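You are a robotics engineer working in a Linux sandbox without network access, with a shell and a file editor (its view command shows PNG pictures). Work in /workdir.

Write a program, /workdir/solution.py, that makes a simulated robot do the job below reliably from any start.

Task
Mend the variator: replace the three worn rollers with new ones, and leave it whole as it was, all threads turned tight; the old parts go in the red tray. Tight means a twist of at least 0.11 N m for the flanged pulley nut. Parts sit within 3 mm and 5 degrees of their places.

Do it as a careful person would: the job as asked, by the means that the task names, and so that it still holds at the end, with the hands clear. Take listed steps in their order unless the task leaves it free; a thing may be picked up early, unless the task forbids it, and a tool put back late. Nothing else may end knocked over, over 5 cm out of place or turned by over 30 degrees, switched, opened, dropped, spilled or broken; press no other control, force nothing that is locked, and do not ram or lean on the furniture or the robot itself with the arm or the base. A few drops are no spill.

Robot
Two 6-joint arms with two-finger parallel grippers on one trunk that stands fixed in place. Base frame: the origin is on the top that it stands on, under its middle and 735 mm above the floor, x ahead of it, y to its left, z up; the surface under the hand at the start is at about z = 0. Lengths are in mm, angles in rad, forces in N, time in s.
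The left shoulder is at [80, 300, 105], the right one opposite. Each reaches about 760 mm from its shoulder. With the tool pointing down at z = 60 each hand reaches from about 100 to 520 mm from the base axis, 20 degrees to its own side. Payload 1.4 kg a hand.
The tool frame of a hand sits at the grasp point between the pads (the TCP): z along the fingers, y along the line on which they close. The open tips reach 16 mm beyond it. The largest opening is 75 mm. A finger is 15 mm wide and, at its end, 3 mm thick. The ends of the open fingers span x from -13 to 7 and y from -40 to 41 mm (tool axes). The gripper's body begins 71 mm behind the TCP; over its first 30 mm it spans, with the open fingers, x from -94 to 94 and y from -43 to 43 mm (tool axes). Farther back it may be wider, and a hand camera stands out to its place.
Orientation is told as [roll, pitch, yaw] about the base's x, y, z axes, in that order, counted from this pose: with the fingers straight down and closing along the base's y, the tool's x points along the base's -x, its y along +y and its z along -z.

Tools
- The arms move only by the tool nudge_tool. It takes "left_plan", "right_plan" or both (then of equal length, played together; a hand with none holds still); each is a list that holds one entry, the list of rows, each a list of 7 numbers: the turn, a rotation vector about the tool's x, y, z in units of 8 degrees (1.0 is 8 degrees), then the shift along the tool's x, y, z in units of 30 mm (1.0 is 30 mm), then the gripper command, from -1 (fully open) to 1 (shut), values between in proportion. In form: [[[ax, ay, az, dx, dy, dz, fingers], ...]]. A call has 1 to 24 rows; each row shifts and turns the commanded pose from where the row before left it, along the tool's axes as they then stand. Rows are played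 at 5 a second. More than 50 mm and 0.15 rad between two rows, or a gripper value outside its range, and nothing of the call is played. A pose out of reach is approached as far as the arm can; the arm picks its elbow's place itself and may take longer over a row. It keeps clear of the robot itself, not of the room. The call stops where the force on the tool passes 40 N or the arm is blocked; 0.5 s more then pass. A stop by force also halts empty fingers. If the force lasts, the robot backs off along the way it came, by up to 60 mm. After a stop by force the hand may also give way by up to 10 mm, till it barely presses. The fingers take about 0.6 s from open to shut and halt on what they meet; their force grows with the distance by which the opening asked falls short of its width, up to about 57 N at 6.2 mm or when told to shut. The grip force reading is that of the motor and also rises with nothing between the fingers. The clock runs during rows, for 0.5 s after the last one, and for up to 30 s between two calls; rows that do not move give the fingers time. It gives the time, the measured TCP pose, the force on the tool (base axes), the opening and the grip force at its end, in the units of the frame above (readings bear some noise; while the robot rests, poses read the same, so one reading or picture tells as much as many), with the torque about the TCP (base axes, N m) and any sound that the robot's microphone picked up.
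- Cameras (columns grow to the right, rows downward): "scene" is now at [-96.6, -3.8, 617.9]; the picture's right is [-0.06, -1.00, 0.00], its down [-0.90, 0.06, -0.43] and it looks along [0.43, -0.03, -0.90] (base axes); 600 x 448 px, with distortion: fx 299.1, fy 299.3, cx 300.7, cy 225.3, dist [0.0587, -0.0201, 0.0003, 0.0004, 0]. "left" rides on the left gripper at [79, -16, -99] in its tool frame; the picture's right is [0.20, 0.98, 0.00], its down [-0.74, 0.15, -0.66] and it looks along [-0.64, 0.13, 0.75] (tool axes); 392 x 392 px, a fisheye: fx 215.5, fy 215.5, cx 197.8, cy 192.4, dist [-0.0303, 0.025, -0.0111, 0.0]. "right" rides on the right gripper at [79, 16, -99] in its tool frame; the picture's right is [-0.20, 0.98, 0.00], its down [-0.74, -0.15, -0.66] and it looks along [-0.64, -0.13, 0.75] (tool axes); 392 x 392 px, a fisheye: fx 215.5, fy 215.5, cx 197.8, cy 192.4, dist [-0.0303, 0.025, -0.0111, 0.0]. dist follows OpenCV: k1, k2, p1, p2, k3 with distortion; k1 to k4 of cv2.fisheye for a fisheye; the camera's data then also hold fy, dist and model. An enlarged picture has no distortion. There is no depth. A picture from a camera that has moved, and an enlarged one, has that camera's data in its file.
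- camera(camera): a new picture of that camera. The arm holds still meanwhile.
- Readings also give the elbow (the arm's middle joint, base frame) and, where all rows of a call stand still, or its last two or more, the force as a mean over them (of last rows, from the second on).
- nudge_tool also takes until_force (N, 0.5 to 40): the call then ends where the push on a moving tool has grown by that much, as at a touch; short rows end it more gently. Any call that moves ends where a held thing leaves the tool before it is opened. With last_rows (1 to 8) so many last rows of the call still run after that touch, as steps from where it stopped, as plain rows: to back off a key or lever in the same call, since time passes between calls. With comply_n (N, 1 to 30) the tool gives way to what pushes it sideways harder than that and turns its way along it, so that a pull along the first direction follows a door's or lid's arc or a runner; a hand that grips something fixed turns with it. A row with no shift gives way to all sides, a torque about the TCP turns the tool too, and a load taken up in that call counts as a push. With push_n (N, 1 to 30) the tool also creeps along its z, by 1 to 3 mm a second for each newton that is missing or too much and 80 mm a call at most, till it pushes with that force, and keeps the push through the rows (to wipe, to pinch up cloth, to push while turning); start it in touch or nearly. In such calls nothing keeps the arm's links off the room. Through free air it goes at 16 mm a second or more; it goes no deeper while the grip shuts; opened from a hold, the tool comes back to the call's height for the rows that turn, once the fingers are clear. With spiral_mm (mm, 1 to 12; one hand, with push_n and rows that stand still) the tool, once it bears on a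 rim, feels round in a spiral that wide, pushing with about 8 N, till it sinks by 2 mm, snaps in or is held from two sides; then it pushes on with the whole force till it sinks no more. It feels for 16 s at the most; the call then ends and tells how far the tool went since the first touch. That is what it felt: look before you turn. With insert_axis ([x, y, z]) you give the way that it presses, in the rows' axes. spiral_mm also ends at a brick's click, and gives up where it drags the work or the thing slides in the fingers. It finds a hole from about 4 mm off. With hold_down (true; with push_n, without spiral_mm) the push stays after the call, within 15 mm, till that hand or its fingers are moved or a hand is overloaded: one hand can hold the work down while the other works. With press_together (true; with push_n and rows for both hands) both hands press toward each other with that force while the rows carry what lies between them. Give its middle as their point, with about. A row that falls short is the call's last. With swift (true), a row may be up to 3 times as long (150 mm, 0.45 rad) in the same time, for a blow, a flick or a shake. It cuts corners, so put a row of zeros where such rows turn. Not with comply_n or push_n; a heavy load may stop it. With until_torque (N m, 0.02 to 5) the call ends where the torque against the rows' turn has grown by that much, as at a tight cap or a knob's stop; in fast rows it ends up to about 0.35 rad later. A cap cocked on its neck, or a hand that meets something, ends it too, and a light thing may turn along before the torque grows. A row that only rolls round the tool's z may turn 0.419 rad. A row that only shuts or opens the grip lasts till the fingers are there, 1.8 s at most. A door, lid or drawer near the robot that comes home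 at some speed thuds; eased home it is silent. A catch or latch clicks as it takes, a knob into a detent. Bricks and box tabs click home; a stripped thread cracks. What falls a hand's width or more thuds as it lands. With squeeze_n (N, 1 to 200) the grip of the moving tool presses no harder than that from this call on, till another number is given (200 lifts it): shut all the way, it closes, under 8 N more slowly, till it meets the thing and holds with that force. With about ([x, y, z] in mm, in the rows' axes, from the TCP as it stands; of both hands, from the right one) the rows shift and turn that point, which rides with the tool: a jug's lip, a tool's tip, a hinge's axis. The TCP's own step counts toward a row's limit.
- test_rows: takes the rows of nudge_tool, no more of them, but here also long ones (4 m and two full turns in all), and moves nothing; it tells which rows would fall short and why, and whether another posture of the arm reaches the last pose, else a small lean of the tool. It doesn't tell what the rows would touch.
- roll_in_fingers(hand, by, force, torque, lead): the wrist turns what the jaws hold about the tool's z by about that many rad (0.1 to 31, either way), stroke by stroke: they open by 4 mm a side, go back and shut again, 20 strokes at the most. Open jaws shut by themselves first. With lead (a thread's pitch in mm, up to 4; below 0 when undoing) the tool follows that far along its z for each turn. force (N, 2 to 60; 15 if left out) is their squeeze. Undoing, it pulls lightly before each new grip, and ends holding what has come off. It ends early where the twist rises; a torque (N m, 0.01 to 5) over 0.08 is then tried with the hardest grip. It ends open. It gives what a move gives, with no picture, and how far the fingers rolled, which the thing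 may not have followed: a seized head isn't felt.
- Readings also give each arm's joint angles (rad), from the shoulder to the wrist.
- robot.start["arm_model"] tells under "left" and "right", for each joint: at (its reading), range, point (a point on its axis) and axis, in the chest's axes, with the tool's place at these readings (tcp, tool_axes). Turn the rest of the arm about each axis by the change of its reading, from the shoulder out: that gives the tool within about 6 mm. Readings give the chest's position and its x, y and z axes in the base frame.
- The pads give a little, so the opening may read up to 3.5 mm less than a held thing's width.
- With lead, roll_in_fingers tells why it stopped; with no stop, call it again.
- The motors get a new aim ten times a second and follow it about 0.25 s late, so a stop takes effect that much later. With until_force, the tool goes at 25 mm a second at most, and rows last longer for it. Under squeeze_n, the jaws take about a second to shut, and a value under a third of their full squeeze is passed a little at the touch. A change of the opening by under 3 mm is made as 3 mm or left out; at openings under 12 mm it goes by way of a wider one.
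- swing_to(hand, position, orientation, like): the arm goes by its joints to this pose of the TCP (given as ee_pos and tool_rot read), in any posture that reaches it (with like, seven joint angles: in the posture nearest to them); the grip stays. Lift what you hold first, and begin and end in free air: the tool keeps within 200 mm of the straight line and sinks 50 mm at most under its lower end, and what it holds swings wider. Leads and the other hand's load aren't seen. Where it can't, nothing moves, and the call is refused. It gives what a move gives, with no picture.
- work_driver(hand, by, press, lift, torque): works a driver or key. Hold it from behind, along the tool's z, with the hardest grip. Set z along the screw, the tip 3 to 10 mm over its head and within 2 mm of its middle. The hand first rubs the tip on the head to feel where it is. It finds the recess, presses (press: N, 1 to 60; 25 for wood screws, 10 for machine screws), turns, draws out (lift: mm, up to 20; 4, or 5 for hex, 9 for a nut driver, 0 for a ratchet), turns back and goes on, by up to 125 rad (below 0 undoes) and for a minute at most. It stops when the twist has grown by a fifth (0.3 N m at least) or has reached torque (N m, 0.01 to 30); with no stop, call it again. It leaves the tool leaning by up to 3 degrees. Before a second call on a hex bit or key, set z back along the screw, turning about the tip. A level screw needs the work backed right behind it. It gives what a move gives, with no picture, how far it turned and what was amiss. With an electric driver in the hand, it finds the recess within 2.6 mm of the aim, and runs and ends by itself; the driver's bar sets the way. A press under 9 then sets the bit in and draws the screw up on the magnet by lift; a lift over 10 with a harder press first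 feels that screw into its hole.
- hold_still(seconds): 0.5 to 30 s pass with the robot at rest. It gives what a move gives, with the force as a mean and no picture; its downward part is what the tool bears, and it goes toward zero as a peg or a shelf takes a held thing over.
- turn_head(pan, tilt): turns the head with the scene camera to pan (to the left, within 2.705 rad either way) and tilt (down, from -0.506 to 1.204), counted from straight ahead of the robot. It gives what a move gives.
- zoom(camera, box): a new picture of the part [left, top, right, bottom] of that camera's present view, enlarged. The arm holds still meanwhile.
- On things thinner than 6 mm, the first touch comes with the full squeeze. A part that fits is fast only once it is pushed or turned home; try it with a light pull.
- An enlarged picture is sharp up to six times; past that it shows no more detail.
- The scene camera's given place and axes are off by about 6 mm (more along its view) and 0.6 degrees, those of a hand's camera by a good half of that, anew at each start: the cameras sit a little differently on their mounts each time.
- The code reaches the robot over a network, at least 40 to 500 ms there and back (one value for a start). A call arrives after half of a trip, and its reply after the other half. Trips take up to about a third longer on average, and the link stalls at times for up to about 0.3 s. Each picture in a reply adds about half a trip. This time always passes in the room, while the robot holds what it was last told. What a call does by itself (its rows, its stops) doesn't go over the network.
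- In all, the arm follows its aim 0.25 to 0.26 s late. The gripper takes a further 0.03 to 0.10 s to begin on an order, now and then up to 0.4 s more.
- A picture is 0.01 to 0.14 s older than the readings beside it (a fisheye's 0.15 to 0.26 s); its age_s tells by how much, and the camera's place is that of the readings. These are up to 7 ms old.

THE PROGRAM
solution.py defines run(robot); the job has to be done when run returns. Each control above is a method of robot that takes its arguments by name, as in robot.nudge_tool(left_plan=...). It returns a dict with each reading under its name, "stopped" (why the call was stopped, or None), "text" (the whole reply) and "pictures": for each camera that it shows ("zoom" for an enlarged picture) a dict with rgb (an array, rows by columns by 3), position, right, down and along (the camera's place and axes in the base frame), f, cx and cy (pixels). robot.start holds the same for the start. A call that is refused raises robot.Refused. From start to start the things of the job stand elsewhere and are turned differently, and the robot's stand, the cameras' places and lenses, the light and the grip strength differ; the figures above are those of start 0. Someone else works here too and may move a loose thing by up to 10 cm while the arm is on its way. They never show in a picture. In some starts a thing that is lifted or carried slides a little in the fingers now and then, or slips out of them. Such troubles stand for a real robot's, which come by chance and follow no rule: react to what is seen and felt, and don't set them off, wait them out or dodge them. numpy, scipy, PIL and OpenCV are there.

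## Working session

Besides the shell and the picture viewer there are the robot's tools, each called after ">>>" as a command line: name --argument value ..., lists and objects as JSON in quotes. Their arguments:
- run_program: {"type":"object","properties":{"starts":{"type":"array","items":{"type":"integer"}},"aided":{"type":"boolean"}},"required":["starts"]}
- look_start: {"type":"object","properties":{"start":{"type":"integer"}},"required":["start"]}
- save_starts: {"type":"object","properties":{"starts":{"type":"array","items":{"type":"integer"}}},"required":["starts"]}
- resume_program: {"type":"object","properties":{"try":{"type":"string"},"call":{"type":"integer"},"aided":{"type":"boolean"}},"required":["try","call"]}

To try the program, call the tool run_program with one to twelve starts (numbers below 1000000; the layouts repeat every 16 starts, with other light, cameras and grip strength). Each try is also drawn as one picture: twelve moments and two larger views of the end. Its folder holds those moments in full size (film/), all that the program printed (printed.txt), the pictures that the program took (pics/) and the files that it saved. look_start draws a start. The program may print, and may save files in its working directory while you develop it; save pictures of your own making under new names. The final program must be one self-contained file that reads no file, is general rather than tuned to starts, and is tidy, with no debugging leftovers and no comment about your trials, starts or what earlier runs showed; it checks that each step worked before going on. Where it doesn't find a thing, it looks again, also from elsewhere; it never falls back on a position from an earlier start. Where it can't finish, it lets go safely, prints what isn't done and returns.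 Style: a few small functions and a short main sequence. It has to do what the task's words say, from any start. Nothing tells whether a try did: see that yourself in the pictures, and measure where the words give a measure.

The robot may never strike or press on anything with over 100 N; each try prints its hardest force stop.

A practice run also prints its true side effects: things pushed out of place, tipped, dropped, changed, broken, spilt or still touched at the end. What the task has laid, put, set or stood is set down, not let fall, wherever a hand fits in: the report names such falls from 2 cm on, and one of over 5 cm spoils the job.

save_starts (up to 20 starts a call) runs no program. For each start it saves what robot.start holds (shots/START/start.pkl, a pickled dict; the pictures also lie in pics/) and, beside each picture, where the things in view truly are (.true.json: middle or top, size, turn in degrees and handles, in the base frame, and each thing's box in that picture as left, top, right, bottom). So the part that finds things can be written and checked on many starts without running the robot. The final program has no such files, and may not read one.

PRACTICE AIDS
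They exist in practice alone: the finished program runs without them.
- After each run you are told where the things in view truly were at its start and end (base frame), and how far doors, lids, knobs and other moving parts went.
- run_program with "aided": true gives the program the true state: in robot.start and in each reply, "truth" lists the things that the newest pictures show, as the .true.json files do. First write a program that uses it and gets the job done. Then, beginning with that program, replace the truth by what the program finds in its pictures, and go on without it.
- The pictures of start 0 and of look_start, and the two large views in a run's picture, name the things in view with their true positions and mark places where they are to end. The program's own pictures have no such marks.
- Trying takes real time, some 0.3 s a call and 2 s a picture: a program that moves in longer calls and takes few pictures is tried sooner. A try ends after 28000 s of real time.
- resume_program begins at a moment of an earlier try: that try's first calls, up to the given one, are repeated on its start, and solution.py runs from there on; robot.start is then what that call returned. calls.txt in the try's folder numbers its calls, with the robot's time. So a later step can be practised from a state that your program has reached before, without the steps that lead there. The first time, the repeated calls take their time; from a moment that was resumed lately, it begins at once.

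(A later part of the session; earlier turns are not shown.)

```bash
cd /workdir; cat src/e_job.py src/f_rollers.py src/g_main.py
```

```text
# ---------------------------------------------------------------- the nut and the ramp plate

Part = namedtuple('Part', 'name shape radius height grip width opening period')
THE_NUT = Part('nut', NUT, 13.6, 14, 4.5, 18.3, 32, np.pi / 3)
THE_PLATE = Part('ramp plate', PLATE, 47.6, 24, 14.5, 27.8, 44, 2 * np.pi / 3)


def turns_of(part, T):
    return [T @ upright((0, 0, 0), angle) for angle in np.arange(-0.5, 0.5, 0.1 if part is THE_NUT else 0.04) * part.period]


def measure_held(hand, shape, radius, held):
    """The pose of a held thing in the tool's frame, given where it was."""
    hand.held = []
    return np.linalg.inv(hand.pose) @ hand.locate(shape, radius, [hand.pose @ held], spread(*[1.2] * 3, *[0.035] * 3))


def park(bench, part, held, near):
    """Sets the held part down on the bare table."""
    hand = bench.main
    bench.survey()
    for spot in bench.free_spots(part.radius, near)[:60]:
        for angle in (0, 0.8, -0.8, 1.5, -1.5):
            G = hand_pose(spot + part.grip * UP, hand.bearing(spot) + angle)
            if not bench.crowding(place(G, hand_points(part.opening, 20))) and hand.allows(G):
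                G = moved(G, spot - (G @ held)[:3, 3])
                bench.parked[part.name] = G @ held
                return set_down(hand, G, part.opening)
    raise Trouble(f'there is no room for the {part.name}')


def set_down(hand, G, opening):
    hand.travel(moved(G, 22 * UP))
    hand.go(moved(G, 8 * UP))
    hand.lower(moved(G, -1 * UP))
    hand.open_to(opening)
    hand.lift(30)


def fetch(bench, part, grips):
    """Picks the parked part up by the first of the grips, in its own frame, that can be reached. Gives its pose in the hand."""
    hand, T = bench.use(bench.main), bench.parked[part.name]
    hand.open_to(part.opening)
    grip = next((grip for grip in grips if hand.allows(T @ grip)), None)
    if grip is None:
        raise Trouble(f'the {part.name} is out of reach')
    hand.travel(moved(T @ grip, 45 * UP))
    T = hand.locate(part.shape, part.radius, turns_of(part, T), spread(4, 4, 2, 0.015, 0.015, 0.04))
    hand.go(moved(upright(T[:3, 3], heading(T[:3, 0])) @ grip, 14 * UP), 2)
    T = hand.locate(part.shape, part.radius, [T], spread(1, 1, 1, 0.01, 0.01, 0.02))
    hand.go(upright(T[:3, 3], heading(T[:3, 0])) @ grip, 1)
    hand.take(part.width)
    hand.lift(30)
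    return measure_held(hand, part.shape, part.radius, np.linalg.inv(grip))


def put_over_shaft(bench, part, held, seat, entry):
    """Lowers the held part over the shaft from the entry's height to its seat. Gives its pose in the hand."""
    hand = bench.main
    outline = np.vstack([drum(part.radius, 0, 6), drum(14, part.height)])
    hand.travel(moved(seat, (SHAFT_Z + 8 - seat[2, 3]) * UP) @ np.linalg.inv(held))
    for _ in range(5):
        held = measure_held(hand, part.shape, part.radius, held)
        hand.held = [place(held, outline)]
        for height, near in ((entry + 7, 1.5), (entry + 4, 0.7)):
            bench.sight(hand)
            hand.go(moved(seat, (height - seat[2, 3]) * UP) @ np.linalg.inv(held), near)
        if hand.lower(seat @ np.linalg.inv(held)):
            return held
        hand.lift(entry + 8 - (hand.pose @ held)[2, 3])
    raise Trouble(f'the {part.name} does not go over the shaft')


def see_nut(bench, height):
    bench.sight(bench.main)
    guesses = turns_of(THE_NUT, upright(bench.axis + height * UP))
    return bench.main.locate(NUT, 16, guesses, spread(0.5, 0.5, 1.5, 0.01, 0.01, 0.06))


def nut_grip(bench, height, yaw):
    return hand_pose(bench.axis + (height + THE_NUT.grip) * UP, yaw)


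def grip_nut(bench, nut, way):
    """Turns the open hand back round the nut and grips two flats. Gives the hand's yaw."""
    hand = bench.main
    middle = hand.bearing(bench.axis)
    now = middle + wrap(heading(hand.pose[:3, 1]) - np.pi / 2 - middle)
    first = middle - 1.35 * way
    first += wrap(heading(nut[:3, 0]) - first, np.pi / 3)
    level = hand.pose[2, 3] - TIP - THE_NUT.grip
    level = level if level > nut[2, 3] + 5 else nut[2, 3]
    count = int(abs(first - now) / 0.137) + 2
    hand.follow([hand.pose] + [nut_grip(bench, level, yaw) for yaw in np.linspace(now, first, count)[1:]])
    hand.go(nut_grip(bench, nut[2, 3], first), 1.2)
    hand.take(THE_NUT.width)
    return first


def turn_nut(bench, nut, first, way, **options):
    """Turns the gripped nut as far as the wrist goes, up (way 1) or down (-1). Gives its pose and why it stopped."""
    hand = bench.main
    by = hand.bearing(bench.axis) + way * np.pi / 2 - first
    parts = np.linspace(0, by, int(abs(by) / 0.137) + 2)
    stopped = hand.follow([nut_grip(bench, nut[2, 3] + part * PITCH / (2 * np.pi), first + part) for part in parts], **options)
    by += wrap(heading(hand.pose[:3, 1]) - np.pi / 2 - first - by)
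    return upright(nut[:3, 3] + by * PITCH / (2 * np.pi) * UP, first + by), stopped


def take_off_nut(bench):
    hand = bench.use(bench.main)
    hand.open_to(THE_NUT.opening)
    hand.travel(nut_grip(bench, NUT_Z + 20, hand.bearing(bench.axis) - 1.35))
    nut = see_nut(bench, NUT_Z)
    for stroke in range(24):
        nut, _ = turn_nut(bench, nut, grip_nut(bench, nut, 1), 1)
        if nut[2, 3] > NUT_Z + 7:
            before = hand.pose
            hand.lift(5)
            if hand.pose[2, 3] > before[2, 3] + 2.5:
                hand.lift(20, 5)
                held = measure_held(hand, NUT, 16, np.linalg.inv(before) @ nut)
                return park(bench, THE_NUT, held, hand.home[:3, 3] * [0.6, 1, 0])
            hand.follow([moved(before, 5 * UP), before])
        hand.open_to(THE_NUT.opening)
        if stroke % 4 == 0:
            nut = see_nut(bench, nut[2, 3])
    raise Trouble('the nut does not come off')


def hub_grips(bench):
    """Ways to hold the plate's hub on the variator, the one that lifts it highest first."""
    hand = bench.main
    grips = [hand_pose(bench.axis + (PLATE_Z + THE_PLATE.grip) * UP, hand.bearing(bench.axis) + angle)
             for angle in (1.4, -1.4, 1, -1, 0.5, -0.5, 0)]
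    return [G for G in grips if hand.reaches(G, moved(G, 32 * UP))]


def take_off_plate(bench):
    hand, G = bench.use(bench.main), hub_grips(bench)[0]
    hand.open_to(THE_PLATE.opening)
    hand.travel(moved(G, 32 * UP))
    for height in (12, 0):
        bench.sight(hand)
        hand.go(moved(G, height * UP), 1.2)
    hand.take(THE_PLATE.width)
    held = np.linalg.inv(hand.pose) @ upright(bench.axis + PLATE_Z * UP)
    hand.lift(32, 4)
    bench.shape = [*BODY, *SHAFT]
    park(bench, THE_PLATE, held, (120, 0.45 * hand.home[1, 3]))


def put_on_plate(bench):
    hand, seat = bench.use(bench.main), upright(bench.axis, bench.posts)
    bench.parked[THE_PLATE.name] = bench.parked[THE_PLATE.name] @ upright((0, 0, 0), bench.posts)
    held = fetch(bench, THE_PLATE, [np.linalg.inv(moved(seat, PLATE_Z * UP)) @ G for G in hub_grips(bench)])
    put_over_shaft(bench, THE_PLATE, held, moved(seat, PLATE_Z * UP), SHAFT_Z - 10)
    hand.open_to(THE_PLATE.opening)
    bench.shape = COVERED
    hand.lift(30)


def put_on_nut(bench):
    hand = bench.use(bench.main)
    T = bench.parked[THE_NUT.name]
    yaws = sorted(np.arange(6) * np.pi / 3, key=lambda yaw: abs(wrap(heading(T[:3, 0]) + yaw - hand.bearing(T[:3, 3]))))
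    held = fetch(bench, THE_NUT, [hand_pose(THE_NUT.grip * UP, yaw) for yaw in yaws])
    first = hand.bearing(bench.axis) + np.pi / 2
    seat = upright(bench.axis, heading((hand_pose((0, 0, 0), first) @ held)[:3, 0]))
    held = put_over_shaft(bench, THE_NUT, held, moved(seat, (NUT_Z + 8) * UP), SHAFT_Z)
    nut = hand.pose @ held
    for stroke in range(24):
        near = nut[2, 3] < NUT_Z + 1.5
        nut, tight = turn_nut(bench, nut, first, -1, **(dict(swing=0.05, until_torque=0.25) if near else {}))
        hand.open_to(THE_NUT.opening)
        if tight:
            return hand.lift(25)
        if stroke % 4 == 1 or near:
            nut = see_nut(bench, nut[2, 3])
        first = grip_nut(bench, nut, -1)
    raise Trouble('the nut does not get tight')


# ---------------------------------------------------------------- the rollers

ENDS, GIRTH = 14.4, 19.3


def find_posts(bench, view):
    """How the sheave is turned, from its channels' walls and its three guide posts."""
    def best(shape, angles):
        return max(angles, key=lambda angle: view.scores(shape, upright(bench.axis, angle), gap=1.5)[0])

    walls = best(RIBS, np.radians(np.arange(0, 60, 0.4)))
    return bench.posts + wrap(best(POSTS, (walls, walls + np.pi / 3)) - bench.posts, 2 * np.pi / 3)


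def read_channels(bench):
    """What the head sees in the six channels: which hold a 'new' roller, a 'worn' one or 'none'."""
    bench.rest(*bench.hands)
    view = head_view(bench.robot, bench.eye, bench.axis + drum(62, 55, 100, sides=8))
    bench.posts = find_posts(bench, view)
    channels = dict(new=[], worn=[], none=[])
    for k in range(6):
        points = place(bench.channel(k), grid(np.arange(-5, 6), np.arange(-5, 6), [7]))
        points = points[view.shows(points, [bench.axis + part[0] for part in SHAFT])]
        green, blue = (np.median(view.share(colour, points)) for colour in ('green', 'blue'))
        channels['new' if green > 0.25 else 'worn' if blue < -0.15 else 'none'].append(k)
    return channels


def channel_grip(bench, hand, k):
    """The best pose, in the channel's frame, in which this hand can hold a roller by its ends there, or None."""
    frame, ways = bench.channel(k), []
    shut, wide = hand_points(15, 6), hand_points(22, 6)
    for pitch, flip in grid(np.radians(np.arange(-28, 29, 4)), (0, np.pi)):
        grip = hand_pose((0, 0, 0), flip, pitch, short=2 + 5 * abs(np.tan(pitch)))
        room = min(bench.clearance(place(frame @ grip, shut)), 1.5 + bench.clearance(place(frame @ grip, wide)), 3.5)
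        ways.append((2 * abs(pitch) - room, grip))
    for cost, grip in sorted(ways, key=lambda way: way[0]):
        if cost < 0 and hand.reaches(frame @ grip, moved(frame @ grip, 24 * UP), slack=0.05):
            return grip
    return None


def enter_channel(bench, hand, k, grip):
    """Brings the hand from outside and above down to its grip in the channel. Tells whether it got there."""
    hand.travel(bench.channel(k) @ pose([6, 0, 32]) @ grip)
    for height, near in ((22, 2), (14.5, 0.8)):
        bench.sight(hand)
        hand.go(bench.channel(k) @ pose(height * UP) @ grip, near)
    return hand.lower(bench.channel(k) @ grip)


def leave_channel(bench, hand, k):
    hand.lift(16, 6)
    hand.follow([hand.pose, hand.leaned(moved(hand.pose, 16 * UP + 6 * bench.channel(k)[:3, 0]))], 8)


def drop_in_tray(bench, hand, spot):
    """Lays the held roller down in the tray, near the spot or wherever the tray is now."""
    pitch = next(pitch for pitch in np.arange(0, -0.8, -0.1) if hand.reaches(hand_pose(spot + 50 * UP, hand.bearing(spot), pitch)))
    hand.travel(hand_pose(spot + 110 * UP, hand.bearing(spot), pitch))
    points = cells(spot - 170, spot + 170, 14)
    spot, room = tray_spot(hand.look(points[::8, ::8].reshape(-1, 3)), points)
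    if room < 22:
        raise Mishap('the tray is not where it was')
    G = hand_pose([*spot[:2], 15], hand.bearing(spot), pitch, short=2)
    hand.follow([hand.pose, moved(G, 35 * UP)])
    hand.go(G)
    hand.open_to(26)
    hand.lift(40, 15)


def take_out_worn_rollers(bench):
    for _ in range(8):
        worn = read_channels(bench)['worn']
        if not worn:
            return
        spot, room = tray_spot(bench.survey(), bench.table + 14 * UP)
        hand = bench.use(min(bench.hands, key=lambda hand: apart(hand.pivots[0], spot)))
        for k in worn:
            hand.open_to(22)
            enter_channel(bench, hand, k, channel_grip(bench, hand, k))
            hand.take(ENDS, 30)
            hand.held = [drum(12, TIP - 9, TIP + 13)]
            leave_channel(bench, hand, k)
            drop_in_tray(bench, hand, spot)
    raise Trouble('worn rollers are left in the variator')


def stands(T):
    return abs(T[2, 2]) > 0.7


def along_sight(view, point, sigma):
    """The covariance of a roller's pose that is doubtful mostly in its distance from the camera."""
    ray = (point - view.camera[:3, 3]) / np.linalg.norm(point - view.camera[:3, 3])
    doubt = spread(1.5, 1.5, 1.5, 0.04, 0.04, 0.15)
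    doubt[:3, :3] += sigma ** 2 * np.outer(ray, ray)
    return doubt


def inspect_roller(bench, hand, spot):
    """Looks down on the spot and gives the pose of the loose roller that lies or stands nearest to it."""
    hand.travel(hand.aloft(hand_pose(spot, hand.bearing(spot))))
    for radius in (45, 130):
        view = hand.look(spot + drum(radius, 0, sides=8))
        for at in sorted(green_spots(view, bench.variator), key=lambda at: apart(at, spot))[:2]:
            guesses = [upright(at)] + [upright(at, yaw) @ LYING for yaw in np.radians(np.arange(0, 180, 15))]
            T, _, met = view.find(roller, guesses, along_sight(view, at, 6), tries=8)
            if met > 0.5:
                return T
    raise Mishap('no roller is where the head saw one')


def roller_grips(bench, T, takers):
    """Ways to grip a loose roller, the best first: (hand, the tool's pose, width). Takers can put it straight in."""
    points, upper, ways = np.vstack([hand_points(34), hand_points(15)]), hand_points(34, 22), []
    yaws = np.arange(12) * np.pi / 6 if stands(T) else heading(T[:3, 2]) - np.pi / 2 + np.arange(4) * np.pi / 2
    for k, yaw in enumerate(yaws):
        width = GIRTH if stands(T) or k % 2 else ENDS
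        for pitch, lean in grid(np.radians([0, 6, -6, 12, -12, 20, -20, 27, -27, 38, -38]), np.radians([0, 8, -8, 16, -16])):
            G = hand_pose(T[:3, 3], yaw, pitch, lean, 1.5 if width == ENDS else -2)
            if bench.clearance(place(G, points)) > 8 and place(G, points)[:, 2].min() > 1 and place(G, upper)[:, 2].min() > 10:
                cost = (0 if stands(T) and abs(pitch) > 0.6 else 0.7 + abs(pitch)) + 2 * abs(lean)
                cost += 30 * bench.crowding(place(G, upper))
                ways += [(cost + (width == GIRTH) + (hand not in takers) + apart(hand.pivots[0], T[:3, 3]) / 1500
                          + 0.02 * abs(wrap(yaw - hand.bearing(T[:3, 3]))), hand, G, width)
                         for hand in bench.hands if apart(hand.pivots[0], T[:3, 3]) < 520]
    return [way[1:] for way in sorted(ways, key=lambda way: way[0])]


def pick_roller(bench, T, takers):
    """Picks up the loose roller at T. Gives the hand, the roller's pose in it, and the width by which it is held."""
    for hand, G, width in roller_grips(bench, T, takers):
        if hand.reaches(G, moved(G, 20 * UP)) and bench.use(hand).allows(G):
            break
    else:
        raise Mishap('a new roller is out of reach')
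    hand.open_to(width + 14)
    hand.travel(moved(G, 38 * UP))
    for height, doubt in ((16, spread(3, 3, 2.5, 0.04, 0.04, 0.12)), (0, spread(1, 1, 1.2, 0.04, 0.04, 0.05))):
        seen = hand.locate(roller, 14, [T], doubt)
        yaw = 0 if stands(T) else wrap(heading(seen[:3, 2]) - heading(T[:3, 2]), np.pi)
        G, T = upright(seen[:3, 3], yaw) @ pose(-T[:3, 3]) @ G, seen
        hand.go(moved(G, height * UP), 2 if height else 1.2)
    hand.take(width, 30)
    held = np.linalg.inv(hand.pose) @ T
    hand.lift(25)
    if width == ENDS:
        held = pose(held[:3, 3] * [1, 0, 1]) @ LYING
    return hand, measure_held(hand, roller, 14, held), width


def lay_aside(bench, hand, held, takers):
    """Lays the held roller where it can be taken by its ends; a standing one is tipped over if the grip allows."""
    now = hand.pose
    pitch = -np.arcsin(now[2, 0] / np.hypot(now[2, 0], now[2, 2]))
    if stands(now @ held) and abs(pitch) > 0.5:
        pitch -= np.sign(pitch) * np.radians(66)
    points, upper = hand_points(34), hand_points(34, 15)
    for spot in bench.free_spots(14, (140, 0.4 * hand.home[1, 3]))[:150]:
        if not any(taker.reaches(hand_pose(spot + 30 * UP, taker.bearing(spot))) for taker in takers):
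            continue
        for angle in (0, 0.8, -0.8, 1.5, -1.5):
            G = hand_pose(spot, hand.bearing(spot) + angle, pitch)
            G = moved(G, np.r_[spot[:2] - (G @ held)[:2, 3], 1.5 - place(G @ held, drum(10, -7, 7))[:, 2].min()])
            if not bench.crowding(place(G, upper)) and bench.clearance(place(G, points)) > 15 and hand.allows(G):
                return set_down(hand, G, 34)
    raise Trouble('there is no room to lay a roller down')


def seat_roller(bench, hand, held, k):
    """Puts the held roller into the channel."""
    grip = channel_grip(bench, hand, k)
    grip = moved(grip, [1, 0, 0] - (grip @ held)[:3, 3])
    grip = moved(grip, max(0, 1 - place(grip, hand_points(15))[:, 2].min()) * UP)
    hand.held = [place(held, drum(10.5, -8, 8))]
    for _ in range(4):
        if enter_channel(bench, hand, k, grip):
            hand.open_to(22)
            return leave_channel(bench, hand, k)
        leave_channel(bench, hand, k)
    raise Trouble('a new roller does not go into its channel')


def put_in_new_rollers(bench):
    for _ in range(14):
        empty = read_channels(bench)['none']
        if not empty:
            return
        spots = green_spots(bench.survey(), bench.variator)
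        if not spots:
            raise Trouble('a new roller was not found')
        takers = [hand for hand in bench.hands if any(channel_grip(bench, hand, k) is not None for k in empty)]
        hand = bench.use(min(bench.hands, key=lambda hand: apart(hand.pivots[0], spots[0]) - 120 * (hand in takers)))
        hand, held, width = pick_roller(bench, inspect_roller(bench, hand, spots[0]), takers)
        if width == ENDS and hand in takers:
            seat_roller(bench, hand, held, next(k for k in empty if channel_grip(bench, hand, k) is not None))
        else:
            lay_aside(bench, hand, held, takers)
    raise Trouble('a channel is left without a new roller')


# ---------------------------------------------------------------- the job

STEPS = [(take_off_nut, 'take the nut off'), (take_off_plate, 'take the ramp plate off'),
         (take_out_worn_rollers, 'lay the worn rollers in the tray'), (put_in_new_rollers, 'put the new rollers in'),
         (put_on_plate, 'put the ramp plate on'), (put_on_nut, 'screw the nut tight')]


def persist(bench, step, tries=6):
    """Does the step, and starts it anew after a mishap."""
    for _ in range(tries):
        try:
            return step(bench)
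        except Mishap as mishap:
            print(f'Trying again: {mishap}.')
    raise Trouble('it went wrong too often')


def run(robot):
    left = list(STEPS)
    try:
        bench = Bench(robot)
        while left:
            persist(bench, left[0][0])
            left.pop(0)
        bench.rest(*bench.hands)
        print('The variator is mended.')
    except (Trouble, robot.Refused) as trouble:
        print(f'Stopped: {trouble}. Not done: {", ".join(words for _, words in left)}.')
```

```bash
cd /workdir; cat dev/dv.py dev/devsol.py dev/build.py dev/ed.py dev/sv.py; ls runs; ls runs/018_start0 | head; ls pics
```

```text
"""dev helpers on top of core"""
from core import *
import pickle
np.set_printoptions(precision=2,suppress=True,linewidth=200)
def logs(run): return pickle.load(open(f'/workdir/runs/{run}/log.pkl','rb'))
def readpose(r,side): return pose(r[side+'_ee_pos'],Rotation.from_euler('xyz',r[side+'_tool_rot']).as_matrix()@DOWN)
def zooms(run):
    last=None
    for i,(n,kw,r) in enumerate(logs(run)):
        if 'left_ee_pos' in r: last=r
        if n=='zoom': yield i,kw,r['pictures']['zoom'],last
def overlay(rgb,v,items,sc=2,gain=1.):
    im=cv2.resize(np.clip(rgb*float(gain),0,255).astype(np.uint8),None,fx=sc,fy=sc,interpolation=cv2.INTER_CUBIC)
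    k=0
    for shape,T in items:
        for P,n,c,s in v.outline(shape,T):
            col=[(255,0,0),(0,255,255),(255,255,0),(255,0,255)][k%4]; k+=1
            for u in (v.project(P)+.5)*sc-.5: cv2.circle(im,(int(round(u[0]*4)),int(round(u[1]*4))),4,col,-1,cv2.LINE_AA,2)
    return im
def tile(ims,cols,out='/workdir/pics/a.png'):
    h=max(i.shape[0] for i in ims);w=max(i.shape[1] for i in ims)
    W=np.zeros((h*((len(ims)+cols-1)//cols),w*min(cols,len(ims)),3),np.uint8)
    for k,i in enumerate(ims):
        if i.ndim==2: i=np.dstack([i]*3)
        W[k//cols*h:k//cols*h+i.shape[0],k%cols*w:k%cols*w+i.shape[1]]=i
    cv2.imwrite(out,W[...,::-1])
def six(s): return np.r_[s[:3],np.degrees(s[3:])]
class Rec:
    def __init__(s,robot): s._r=robot; s.start=robot.start; s.Refused=robot.Refused; s.log=[('start',{},robot.start)]
    def __getattr__(s,n):
        f=getattr(s._r,n)
        def g(**kw):
            r=f(**kw); s.log.append((n,kw,r)); return r
        return g
    def save(s): pickle.dump(s.log,open('log.pkl','wb'))
LOG=[]
def say(*a):
    if not LOG: LOG.append(open('dbg.txt','w'))
    print(*a,file=LOG[0],flush=True)
def show(h,tag='',ref=None):
    r=h.reply; T=h.pose; tip=place(T,[0,0,TIP])-(0 if ref is None else ref[:3,3])
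    say(tag,'t',r['time'],'tip',tip,'rpy',np.degrees(Rotation.from_matrix(T[:3,:3]@DOWN).as_euler('xyz')),'F',h.tell('ft_force'),'T',h.tell('ft_torque'),'w',h.opening,h.tell('grip_force'),'q4,6',h.joints[[3,5]],r['stopped'] or '')
def truth(r,name): return [t for t in r['truth'] if name in t['name']]
def extra(r):
    return [l for l in r['text'].split('\n') if not l.startswith(('left_','right_','chest','head pan','time','left joints','right joints','truth'))]
class Resume(Rec):
    """answers the first n calls from an earlier log, then goes live"""
    def __init__(s,robot,run,n):
        s._r=robot; s.Refused=getattr(robot,'Refused',ValueError); s.old=logs(run); s.start=s.old[0][2]; s.log=[s.old[0]]; s.n=n
    def __getattr__(s,n):
        def g(**kw):
            i=len(s.log)
            if i<=s.n:
                m,k,r=s.old[i]; assert m==n,(i,m,n); kw=k
            else: r=getattr(s._r,n)(**kw)
            s.log.append((n,kw,r)); return r
        return g
def views(run):
    out={}
    for v in pickle.load(open(f'/workdir/runs/{run}/views.pkl','rb')):
        w=View(dict(rgb=v.rgb,f=v.f,cx=v.middle[0],cy=v.middle[1]),v.camera,v.covers); w.rgb=v.rgb; out[v.call]=w
    return out
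def rect(v,T,half,z=0,res=0.15,gain=1.,ticks=10):
    """picture laid on the plane z of frame T; x up, y left"""
    n=int(2*half/res); a=half-np.arange(n)*res
    X,Y=np.meshgrid(a,a,indexing='ij'); u=v.project(place(T,np.dstack([X,Y,X*0+z]))).astype(np.float32)
    im=np.clip(cv2.remap(v.rgb,u[...,0],u[...,1],cv2.INTER_CUBIC)*float(gain),0,255).astype(np.uint8)
    if ticks:
        for x in np.arange(-(half//ticks)*ticks,half,ticks):
            for y in np.arange(-(half//ticks)*ticks,half,ticks): cv2.circle(im,(int(round((half-y)/res)),int(round((half-x)/res))),1,(255,0,0) if x and y else (0,255,255),-1)
    return im
class Shot:
    """a saved start as a robot whose zooms are cut from the one scene picture"""
    def __init__(s,k):
        import json,glob
        s.start=pickle.load(open(f'/workdir/shots/{k}/start.pkl','rb')); s.Refused=ValueError
        tr=json.load(open(glob.glob(f'/workdir/shots/{k}/pics/*scene.true.json')[0])); s.truth=tr if isinstance(tr,list) else tr['things']
    def camera(s,camera): return s.start
    def zoom(s,camera,box):
        p=s.start['pictures'][camera]; K=np.array([[p['f'],0,p['cx']],[0,p['fy'],p['cy']],[0,0,1]]); z=600/(box[2]-box[0])
        N=np.array([[p['f']*z,0,(p['cx']-box[0]+.5)*z-.5],[0,p['f']*z,(p['cy']-box[1]+.5)*z-.5],[0,0,1]])
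        m=cv2.initUndistortRectifyMap(K,np.array(p['dist'],float),None,N,(600,448),cv2.CV_32FC1)
        return dict(pictures=dict(zoom=dict(p,rgb=cv2.remap(p['rgb'],*m,cv2.INTER_CUBIC),f=N[0,0],cx=N[0,2],cy=N[1,2])))
import core,traceback,time as _time
VIEWS=[]
def trace(robot):
    """logs what the hands do; keeps all views"""
    H=core.Hand
    def wrapm(cls,name,after):
        old=getattr(cls,name)
        def f(s,*a,**k):
            try: r=old(s,*a,**k)
            except core.Mishap as e: say('   !!',name,e); raise
            after(s,r,a,k); return r
        setattr(cls,name,f)
    n=lambda: len(robot.log)-1
    def state(h):
        T=h.pose; return f"#{n()} t{h.reply['time']:.0f} {h.side[0]} tip{place(T,[0,0,TIP]).round(1)} rpy{np.degrees(Rotation.from_matrix(T[:3,:3]@DOWN).as_euler('xyz')).round(1)} F{h.tell('ft_force').round(0)} Tz{h.tell('ft_torque')[2]} w{h.opening} {h.reply['stopped'] or ''}"
    c0=H.call
    def call(s,name,**k):
        try: return c0(s,name,**k)
        finally:
            snd=[l for l in s.reply['text'].split('\n') if 'sound' in l.lower() or 'heard' in l.lower()]
            say('     ',state(s),len(list(k.values())[0][0]) if name=='nudge_tool' else name,{a:b for a,b in k.items() if 'plan' not in a} or '',snd or '')
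    H.call=call
    wrapm(H,'go',lambda s,r,a,k: say('    go',k or '',a[1:] or '','miss',six(s.miss)))
    wrapm(H,'locate',lambda s,r,a,k: say(f'    locate #{n()} met {s.met:.2f} at',r[:3,3],'z',r[:3,2],'yaw %.1f'%np.degrees(heading(r[:3,0])),'shift',six(step_to(a[2][0],r))))
    s0=H.sight
    def sight(s,*a,**k):
        b=s.pose; r=s0(s,*a,**k); say(f'    sight #{n()} met {s.met:.2f} jump',six(step_to(b@pose([0,0,TIP]),s.pose@pose([0,0,TIP])))); return r
    H.sight=sight
    wrapm(H,'lower',lambda s,r,a,k: say('    lower',r,'miss',six(s.miss)))
    wrapm(H,'take',lambda s,r,a,k:0)
    i0=core.View.__init__
    def init(s,picture,camera,covers=()):
        i0(s,picture,camera,covers); s.rgb=picture['rgb']; s.call=n(); VIEWS.append(s); [v.__dict__.pop('colours',0) for v in VIEWS[:-5]]
    core.View.__init__=init
    import types
    for name,f in list(vars(core).items()):
        if isinstance(f,types.FunctionType) and f.__code__.co_varnames[:1]==('bench',) and name not in('in_channel','nut_grip','channel_grip','hub_grips','persist'):
            def g(*a,_f=f,_n=name,**k):
                say(f'> {_n} #{n()}'); r=_f(*a,**k)
                if _n in('read_channels',): say('  =',r,'posts',np.degrees(a[0].posts).round(1))
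                elif isinstance(r,np.ndarray) and r.shape==(4,4): say(f'  {_n} =',r[:3,3],'z',r[:3,2])
                elif isinstance(r,float): say(f'  {_n} = {r:.2f}')
                return r
            setattr(core,name,g)
    core.STEPS[:]=[(getattr(core,f.__name__),w) for f,w in core.STEPS]
def slim(r):
    r=dict(r); r.pop('text',0) if 0 else 0; return r
def finish(robot):
    robot.save(); say('cpu',_time.process_time())
    import shutil; shutil.copy(core.__file__,'core.py')
    for v in VIEWS: v.__dict__.pop('colours',0)
    pickle.dump(VIEWS,open('views.pkl','wb'))
def dev_run(robot,go=None,resume=None):
    robot=Resume(robot,*resume) if resume else Rec(robot); trace(robot)
    try: (go or core.run)(robot)
    except Exception: say(traceback.format_exc()); print(traceback.format_exc()[-600:])
    finally: finish(robot)
def vws(run):
    out={}
    for v in pickle.load(open(f'/workdir/runs/{run}/views.pkl','rb')):
        w=View(dict(rgb=v.rgb,f=v.f,cx=v.middle[0],cy=v.middle[1]),v.camera,v.covers); w.rgb=v.rgb; out[v.call]=w
    return out
def label(im,t):
    im=np.ascontiguousarray(im); cv2.putText(im,str(t),(4,16),cv2.FONT_HERSHEY_SIMPLEX,.55,(255,255,0),1,cv2.LINE_AA); return im
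import sys; sys.path.insert(0,'/workdir/dev')
import dv
def run(robot):
    dv.dev_run(robot)
import glob
src=''.join(open(f).read() for f in sorted(glob.glob('/workdir/src/[a-z]_*.py')))
open('/workdir/dev/core.py','w').write(src)
import os; os.chdir('/workdir')
def sub(p,a,b,new):
    s=open(p).read(); i=s.index(a); j=s.index(b,i) if b else len(s); open(p,'w').write(s[:i]+new+s[j:])
def rep(p,a,b):
    s=open(p).read(); assert a in s,a; open(p,'w').write(s.replace(a,b))
A,B,C,D,E,F,G=sorted(__import__('glob').glob('src/[a-g]_*.py'))
"""sv.py RUN cols call...: shows views (nearest at or after the call)"""
from dv import *
import sys,glob,os
if os.path.exists('/workdir/pics/a.png'): os.remove('/workdir/pics/a.png')
run=sorted(glob.glob(f'/workdir/runs/{sys.argv[1]}*'))[0].split('/')[-1]; V=vws(run)
if len(sys.argv)<3: print(list(V)); sys.exit()
cs=[min([k for k in V if k>=int(c)] or [max(V)]) for c in sys.argv[3:]]
tile([label(np.clip(V[c].rgb*min(2.,230/np.percentile(V[c].rgb,99)),0,255).astype(np.uint8),c) for c in cs],int(sys.argv[2]))
002_start1
003_start0
004_start0
005_start0
006_start0
006_start2
007_start0
008_start0
009_start0
010_start9
011_start9
012_start1
013_start1
014_start1
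015_start1
015_start2
016_start2
016_start5
017_start1
017_start13
017_start2
017_start5
018_start0
018_start12
018_start14
018_start3
018_start7
018_start9
019_start2
calls.txt
core.py
dbg.txt
film
film.png
log.pkl
pics
printed.txt
solution.py
views.pkl
a.png
all0.png
all1.png
b.png
sheet.png
sheet2.png
```

View /workdir/start0/pics/000_scene.png

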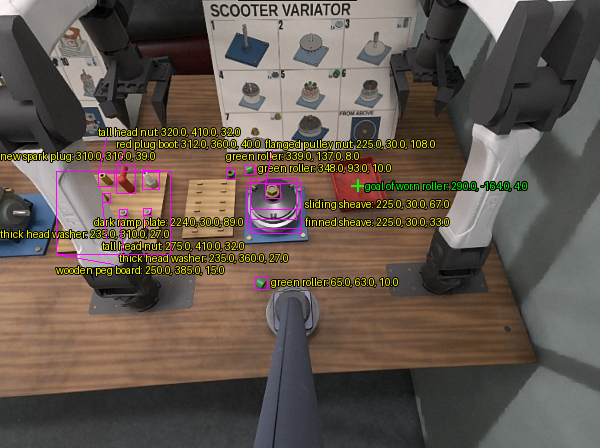

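```bash
cd /workdir; cat dev/src_v1/d_scene.py | head -190
```

```text
# ---------------------------------------------------------------- the bench as the head sees it

CELL = 3.


def head_view(robot, camera, points):
    return View(enlarge(robot, 'scene', camera, points), camera)


def find_variator(robot):
    """The variator's pose and the true pose of the head's camera, or None."""
    camera = lens_pose(robot.camera(camera='scene')['pictures']['scene'])
    view = head_view(robot, camera, grid((40, 520), (-330, 330), [0]))
    steps = grid(np.arange(-140, 190, 5), np.arange(-260, 260, 5), *[[0]] * 4)
    turns = [upright([250, 0, 0], yaw) for yaw in np.radians(np.arange(-45, 45, 6))]
    marks = np.array([view.scores(COVERED, T, steps, 4) for T in turns])
    k, j = np.unravel_index(marks.argmax(), marks.shape)
    rough = moved(turns[k], steps[j])
    view = head_view(robot, camera, place(rough, drum(115, 0, 90, sides=8)))
    seen, _, met = view.find(COVERED, [rough], spread(6, 6, 4, 0.008, 0.008, 0.06))
    if met < 0.5:
        return None
    # The variator stands upright on the table, so what is seen of its height and tilt is the camera's error.
    off = carried(camera[:3, 3] - seen[:3, 3])
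    doubt = np.linalg.inv(off) @ spread(3.5, 3.5, 4.5, 0.006, 0.006, 0.006) @ np.linalg.inv(off).T
    tilt = step_to(upright([*seen[:2, 3], 0], heading(seen[:3, 0])), seen)[2:5]
    true = moved(seen, -doubt[:, 2:5] @ np.linalg.solve(doubt[2:5, 2:5], tilt))
    variator = upright([*true[:2, 3], 0], heading(true[:3, 0]))
    return variator, variator @ np.linalg.inv(seen) @ camera


def cells(low, high, height=0.):
    """A level grid of points between two corners."""
    steps = [np.arange(a, b, CELL) for a, b in zip(low[:2], high[:2])]
    return np.dstack(np.meshgrid(*steps, [height], indexing='ij'))


def depth_in(mask):
    """For each cell of a grid, how far it lies inside the mask."""
    return CELL * cv2.distanceTransform(mask.astype(np.uint8), cv2.DIST_L2, 5).clip(0, 1000)


def tray_spot(view, points):
    """The point with the most red around it, and how far that reaches."""
    room = depth_in(np.pad(view.shows(points) & (view.share('red', points) > 0.6), 1))[1:-1, 1:-1]
    best = np.unravel_index(cv2.GaussianBlur(room, (0, 0), 1.5).argmax(), room.shape)
    return points[best], room[best]


def green_spots(view, variator):
    """Where the picture shows green things of a roller's size outside the variator, the plainest first."""
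    green = view.colours['green'] > 0.25 * (view.colours['light'] + 8)
    count, labels, stats, middles = cv2.connectedComponentsWithStats(
        cv2.morphologyEx(green.astype(np.uint8), cv2.MORPH_CLOSE, np.ones((3, 3))))
    spots = []
    for area, middle in zip(stats[1:, cv2.CC_STAT_AREA], middles[1:]):
        at = view.point_at(middle, 12)
        size = area * (((at - view.camera[:3, 3]) @ view.camera[:3, 2]) / view.f) ** 2
        on_wood = np.mean(view.share('blue', at + drum(24, 0)) < -0.2) > 0.25
        inside = apart(view.point_at(middle, CHANNEL_Z), variator[:3, 3]) < 46
        if not inside and size > (60 if on_wood else 200) and apart(at, (0, 0)) < 560:
            spots.append((min(size, 250), at))
    return [at for _, at in sorted(spots, key=lambda spot: -spot[0])]


class Bench:
    """The two hands and what is known of the things before them."""

    def __init__(self, robot):
        self.robot, self.hands = robot, [Hand(robot, side) for side in ('left', 'right')]
        self.ready, self.away, self.parked, self.shape, self.posts = set(), set(), {}, COVERED, 0.
        for pan, tilt in (robot.start['head pan, tilt'], (0, 1.05), (0.3, 1.1), (-0.3, 1.1)):
            if not np.allclose((pan, tilt), robot.start['head pan, tilt']):
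                robot.turn_head(pan=pan, tilt=tilt)
            if found := find_variator(robot):
                break
        else:
            raise Trouble('the variator was not found')
        self.variator, self.eye = found
        self.axis = self.variator[:3, 3]
        self.main = min(self.hands, key=lambda hand: apart(hand.pivots[0], self.axis))
        self.table = cells((0, -420), (560, 420))

    def survey(self):
        """Maps from the head's picture how much bare table lies round each point, and how high things may stand."""
        view = head_view(self.robot, self.eye, grid((30, 480), (-380, 380), [0]))
        light = np.log(view.sample('light', view.project(self.table)) + 8)
        tones = cv2.GaussianBlur(np.dstack([view.share(c, self.table) for c in ('blue', 'green')] + [light]), (0, 0), 1)
        blue, green, light = np.abs(tones - np.median(tones[20:120, 70:-70], (0, 1))).transpose(2, 0, 1)
        wood = (blue < 0.2) & (green < 0.11) & view.shows(self.table)
        bare = wood & (green < 0.037) & (light < 0.7)
        low = wood | (green > 0.2)
        self.room = depth_in(bare)
        self.heights = np.where(bare, 0, np.where(low, 25, np.maximum(55, 1.5 * depth_in(~low))))
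        self.heights[~view.shows(self.table, [place(self.variator, np.vstack([drum(100, 0), drum(55, 100)]))])] = 0
        return view

    def clearance(self, points):
        """How far these points stay from the variator."""
        solids = [(self.axis, radius, top) for radius, top in ((57.5, 57.5), (51, 73.3), (11, 88), (7, SHAFT_Z))]
        solids += [(self.axis + out * flat(self.posts + k * 2 * np.pi / 3), 1.8, 89) for k in range(3) for out in (41, 44, 47)]
        return min(np.maximum(apart(points, at) - radius, points[:, 2] - top).min() for at, radius, top in solids)

    def crowding(self, points):
        """The share of these points that may lie within other things."""
        i, j = ((points[:, :2] - self.table[0, 0, :2]) / CELL).round().astype(int).clip(0, np.array(self.room.shape) - 1).T
        return np.mean(points[:, 2] < self.heights[i, j] + 5)

    def rest(self, *hands):
        for hand in self.away & set(hands):
            hand.travel(hand.home)
            self.away.remove(hand)

    def use(self, hand):
        """Gives the bench to this hand. The first time, it learns its errors from three views of the variator."""
        self.rest(*set(self.hands) - {hand})
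        self.away.add(hand)
        if hand not in self.ready:
            for angle in (0, 1.2, -1.2):
                hand.travel(hand_pose(self.axis + 142 * UP, hand.bearing(self.axis) + angle))
                if angle == 0 and not hand.find_fingers():
                    raise Mishap(f'the {hand.side} camera does not show the fingers')
                self.sight(hand)
            self.ready.add(hand)
        return hand

    def sight(self, hand):
        """Renews the hand's errors and, while the variator is open, how its sheave is turned."""
        view = hand.sight(self.shape, self.variator) or hand.sight(self.shape, self.variator)
        if not view:
            raise Mishap(f'the {hand.side} camera does not show the variator')
        if self.shape is not COVERED:
            T, _, met = view.find(RIBS, [upright(self.axis, self.posts)], spread(*[0.2] * 3, 1e-3, 1e-3, 0.08))
            self.posts = heading(T[:3, 0]) if met > 0.4 else self.posts
        return view

    def channel(self, k):
        """The frame of a roller's place, with x outward along its channel."""
        return upright(self.axis, self.posts + np.radians(30 + 60 * k)) @ pose([CHANNEL_R, 0, CHANNEL_Z])

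    def free_spots(self, radius, near):
        """Points of the table with bare room for a thing of this radius, the roomiest and nearest first."""
        points, room = self.table[::4, ::4].reshape(-1, 3), self.room[::4, ::4].ravel()
        cost = 0.15 * apart(points, near) - np.minimum(room, radius + 30)
        usable = (room > radius + 6) & (apart(points, (0, 0)) > 125) & (points[:, 0] > 50) & (points[:, 0] < 400)
        for hand in self.hands:
            usable &= apart(points, hand.pivots[0]) > 160
        return points[usable][np.argsort(cost[usable])]
```

```bash
cd /workdir; grep -n "def take" -A10 dev/src_v1/c_hand.py; cat runs/019_start2/solution.py | head -50; tail -n 45 runs/019_start2/dbg.txt | cut -c1-190
```

```text
202:    def take(self, width, force=40):
203-        """Shuts the fingers on a thing of this width."""
204-        self.grip = 1.
205-        self.play([pose()], squeeze_n=force)
206-        if abs(self.opening - width) > 2.5:
207-            raise Mishap(f'the {self.side} fingers shut to {self.opening} mm, not {width}')
208-        self.load = self.opening
209-
210-    def look(self, points):
211-        T = self.pose
212-        picture = enlarge(self.robot, self.side, T @ self.mount, points)
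import sys; sys.path.insert(0,'/workdir/dev')
import dv
from dv import *
def go(robot):
    b=core.Bench(robot); h=b.use(b.main)
    h.open_to(32)
    h.travel(core.nut_grip(b,NUT_Z+20,h.bearing(b.axis)))
    nut=core.see_nut(b,NUT_Z)
    mid=h.bearing(b.axis); first=mid+wrap(heading(nut[:3,0])-mid-0.5,np.pi/3)+0.5
    h.go(core.nut_grip(b,NUT_Z+1.5,first),1.0); h.take(18.3)
    def tn():
        r=robot.camera(camera=h.side); t=[t for t in r['truth'] if 'pulley nut' in t['name']]
        return [(k,v) for k,v in t[0].items() if k in('turn','turned','middle','turn_deg')] if t else None
    def step(d,pic):
        r=robot.nudge_tool(**{h.side+'_plan':[[[0,0,-d/8,0,0,0,1.],[0,0,0,0,0,0,1.],[0,0,0,0,0,0,1.],[0,0,0,0,0,0,1.]]]}); h.reply=r
        say('S',d,'yaw %.1f'%np.degrees(heading(h.pose[:3,1])-np.pi/2),'Tz',h.tell('ft_torque')[2],'w',h.opening,r['stopped'],[e[:80] for e in extra(r)][1:],tn() if pic else '')
        return r
    say(robot.camera(camera=h.side)['truth'][:8])
    for k in range(16): step(3,k%2)
    for k in range(44):
        r=step(-3,k%2)
        if 'crack' in r['text']: break
    for k in range(4): step(-3,1)
def run(robot): dv.dev_run(robot,go)
S -3 yaw -266.1 Tz 0.08 w 18.4 None [] 
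S -3 yaw -268.8 Tz 0.05 w 18.4 None [] []
S -3 yaw 88.6 Tz 0.07 w 18.4 None [] 
S -3 yaw 85.5 Tz 0.1 w 18.4 None [] []
S -3 yaw 82.6 Tz 0.1 w 18.4 None [] 
S -3 yaw 79.4 Tz 0.1 w 18.4 None [] []
S -3 yaw 76.8 Tz 0.18 w 18.4 None [] 
S -3 yaw 74.0 Tz 0.2 w 18.4 None [] []
S -3 yaw 71.1 Tz 0.14 w 18.4 None [] 
S -3 yaw 68.3 Tz 0.15 w 18.4 None [] []
S -3 yaw 65.4 Tz 0.24 w 18.4 None [] 
S -3 yaw 62.6 Tz 0.24 w 18.4 None [] []
S -3 yaw 59.4 Tz 0.2 w 18.4 None [] 
S -3 yaw 57.7 Tz 0.36 w 18.4 None [] []
S -3 yaw 55.8 Tz 0.56 w 18.6 None [] 
S -3 yaw 53.0 Tz 0.56 w 19.2 None [] []
S -3 yaw 50.1 Tz 0.62 w 19.4 None [] 
S -3 yaw 47.6 Tz 0.65 w 19.7 None [] []
S -3 yaw 44.5 Tz 0.63 w 20.0 None [] 
S -3 yaw 41.0 Tz 0.59 w 20.5 None [] []
S -3 yaw 37.8 Tz 0.61 w 20.5 None [] 
S -3 yaw 34.6 Tz 0.51 w 20.8 None [] []
S -3 yaw 31.1 Tz 0.52 w 20.8 None [] 
S -3 yaw 27.8 Tz 0.43 w 20.8 None [] []
S -3 yaw 24.2 Tz 0.35 w 20.8 None [] 
S -3 yaw 20.8 Tz 0.28 w 20.5 None [] []
S -3 yaw 17.5 Tz 0.23 w 20.2 None [] 
S -3 yaw 12.7 Tz -0.06 w 19.4 None [] []
S -3 yaw 9.4 Tz -0.05 w 18.9 None [] 
S -3 yaw 6.7 Tz -0.06 w 18.6 None [] []
S -3 yaw 4.2 Tz 0.07 w 18.4 None [] 
S -3 yaw 1.9 Tz 0.14 w 18.1 None [] []
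S -3 yaw -0.7 Tz 0.21 w 18.1 None [] 
S -3 yaw -2.8 Tz 0.36 w 18.1 None [] []
S -3 yaw -5.2 Tz 0.47 w 18.4 None [] 
S -3 yaw -7.8 Tz 0.51 w 18.6 None [] []
S -3 yaw -10.9 Tz 0.48 w 18.9 None [] 
S -3 yaw -14.2 Tz 0.46 w 19.2 None [] []
S -3 yaw -16.9 Tz 0.51 w 19.2 None [] 
S -3 yaw -20.9 Tz 0.4 w 19.2 None [] []
S -3 yaw -26.7 Tz -0.02 w 0.0 stopped in row 4 (right hand): the held thing left the tool; the commanded pose is now the measured one [] []
S -3 yaw -29.3 Tz 0.0 w 0.0 None [] []
S -3 yaw -32.0 Tz 0.02 w 0.0 None [] []
S -3 yaw -35.1 Tz 0.03 w 0.0 None [] []
cpu 3.889164289
```

```bash
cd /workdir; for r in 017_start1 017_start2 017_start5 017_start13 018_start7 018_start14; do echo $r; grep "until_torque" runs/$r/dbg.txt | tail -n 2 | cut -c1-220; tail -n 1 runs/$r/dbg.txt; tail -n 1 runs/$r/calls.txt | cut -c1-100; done
```

```text
017_start1
      #379 t799 l tip[224.   25.2 106.6] rpy[   0.1   -0.1 -147.6] F[ 1. -2.  1.] Tz0.23 w18.3  1 {'until_torque': 0.25} 
      #387 t811 l tip[222.7  25.4 106.1] rpy[ 0.4 -0.1 30.2] F[ 1. -0.  0.] Tz-0.02 w18.3 stopped in row 3 (left hand): the torque grew by the amount asked; the commanded pose is now the measured one 24 {'until_torque': 
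cpu 30.456118963
390 817.9 s nudge_tool
017_start2
      #401 t972 r tip[271.  -19.6 105.4] rpy[ -0.7  -0.4 -34.8] F[1. 1. 1.] Tz0.21 w18.4  1 {'until_torque': 0.25} 
      #409 t987 r tip[270.6 -19.  105. ] rpy[  0.1   0.1 142.5] F[1. 1. 1.] Tz-0.05 w18.6 stopped in row 3 (right hand): the torque grew by the amount asked; the commanded pose is now the measured one 24 {'until_torque':
cpu 29.354956861
412 996.4 s nudge_tool
017_start5
      #409 t882 r tip[271.4 -22.  103.2] rpy[  0.   -0.1 -35.2] F[2. 2. 1.] Tz0.21 w18.3  1 {'until_torque': 0.25} 
      #417 t895 r tip[270.9 -21.3 106.4] rpy[  0.2   0.2 142.3] F[-1.  0.  0.] Tz-0.02 w18.3 stopped in row 3 (right hand): the torque grew by the amount asked; the commanded pose is now the measured one 24 {'until_torqu
cpu 30.153491524
421 905.1 s nudge_tool
017_start13
      #442 t1015 l tip[276.2  33.1 105.4] rpy[  0.    0.9 -19.1] F[-3.  2.  0.] Tz0.04 w18.2  24 {'until_torque': 0.25} 
      #443 t1021 l tip[276.   34.  105.4] rpy[ -0.4   1.  -48. ] F[ 0. -1.  0.] Tz-0.01 w18.5 stopped in row 14 (left hand): the torque grew by the amount asked; the commanded pose is now the measured one 24 {'until_torq
cpu 31.658023459
446 1028.1 s nudge_tool
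018_start7
      #396 t787 l tip[223.6  33.8 105. ] rpy[   0.3    0.3 -146.6] F[ 2. -2.  1.] Tz0.14 w18.5  1 {'until_torque': 0.25} 
      #404 t802 l tip[222.1  33.6 107.1] rpy[-0.1  0.8 20.6] F[ 1. -1.  0.] Tz-0.01 w18.5 stopped in row 7 (left hand): the torque grew by the amount asked; the commanded pose is now the measured one 24 {'until_torque': 
cpu 30.927329986
407 807.8 s nudge_tool
018_start14
      #404 t982 r tip[230.3 -71.3 104.3] rpy[  0.3   0.1 -34.5] F[1. 1. 0.] Tz0.19 w18.4  1 {'until_torque': 0.25} 
      #412 t998 r tip[231.5 -71.6 105.7] rpy[  0.6   0.4 137.4] F[1. 1. 2.] Tz-0.02 w18.4 stopped in row 6 (right hand): the torque grew by the amount asked; the commanded pose is now the measured one 24 {'until_torque':
cpu 33.080296403
415 1007.2 s nudge_tool
```

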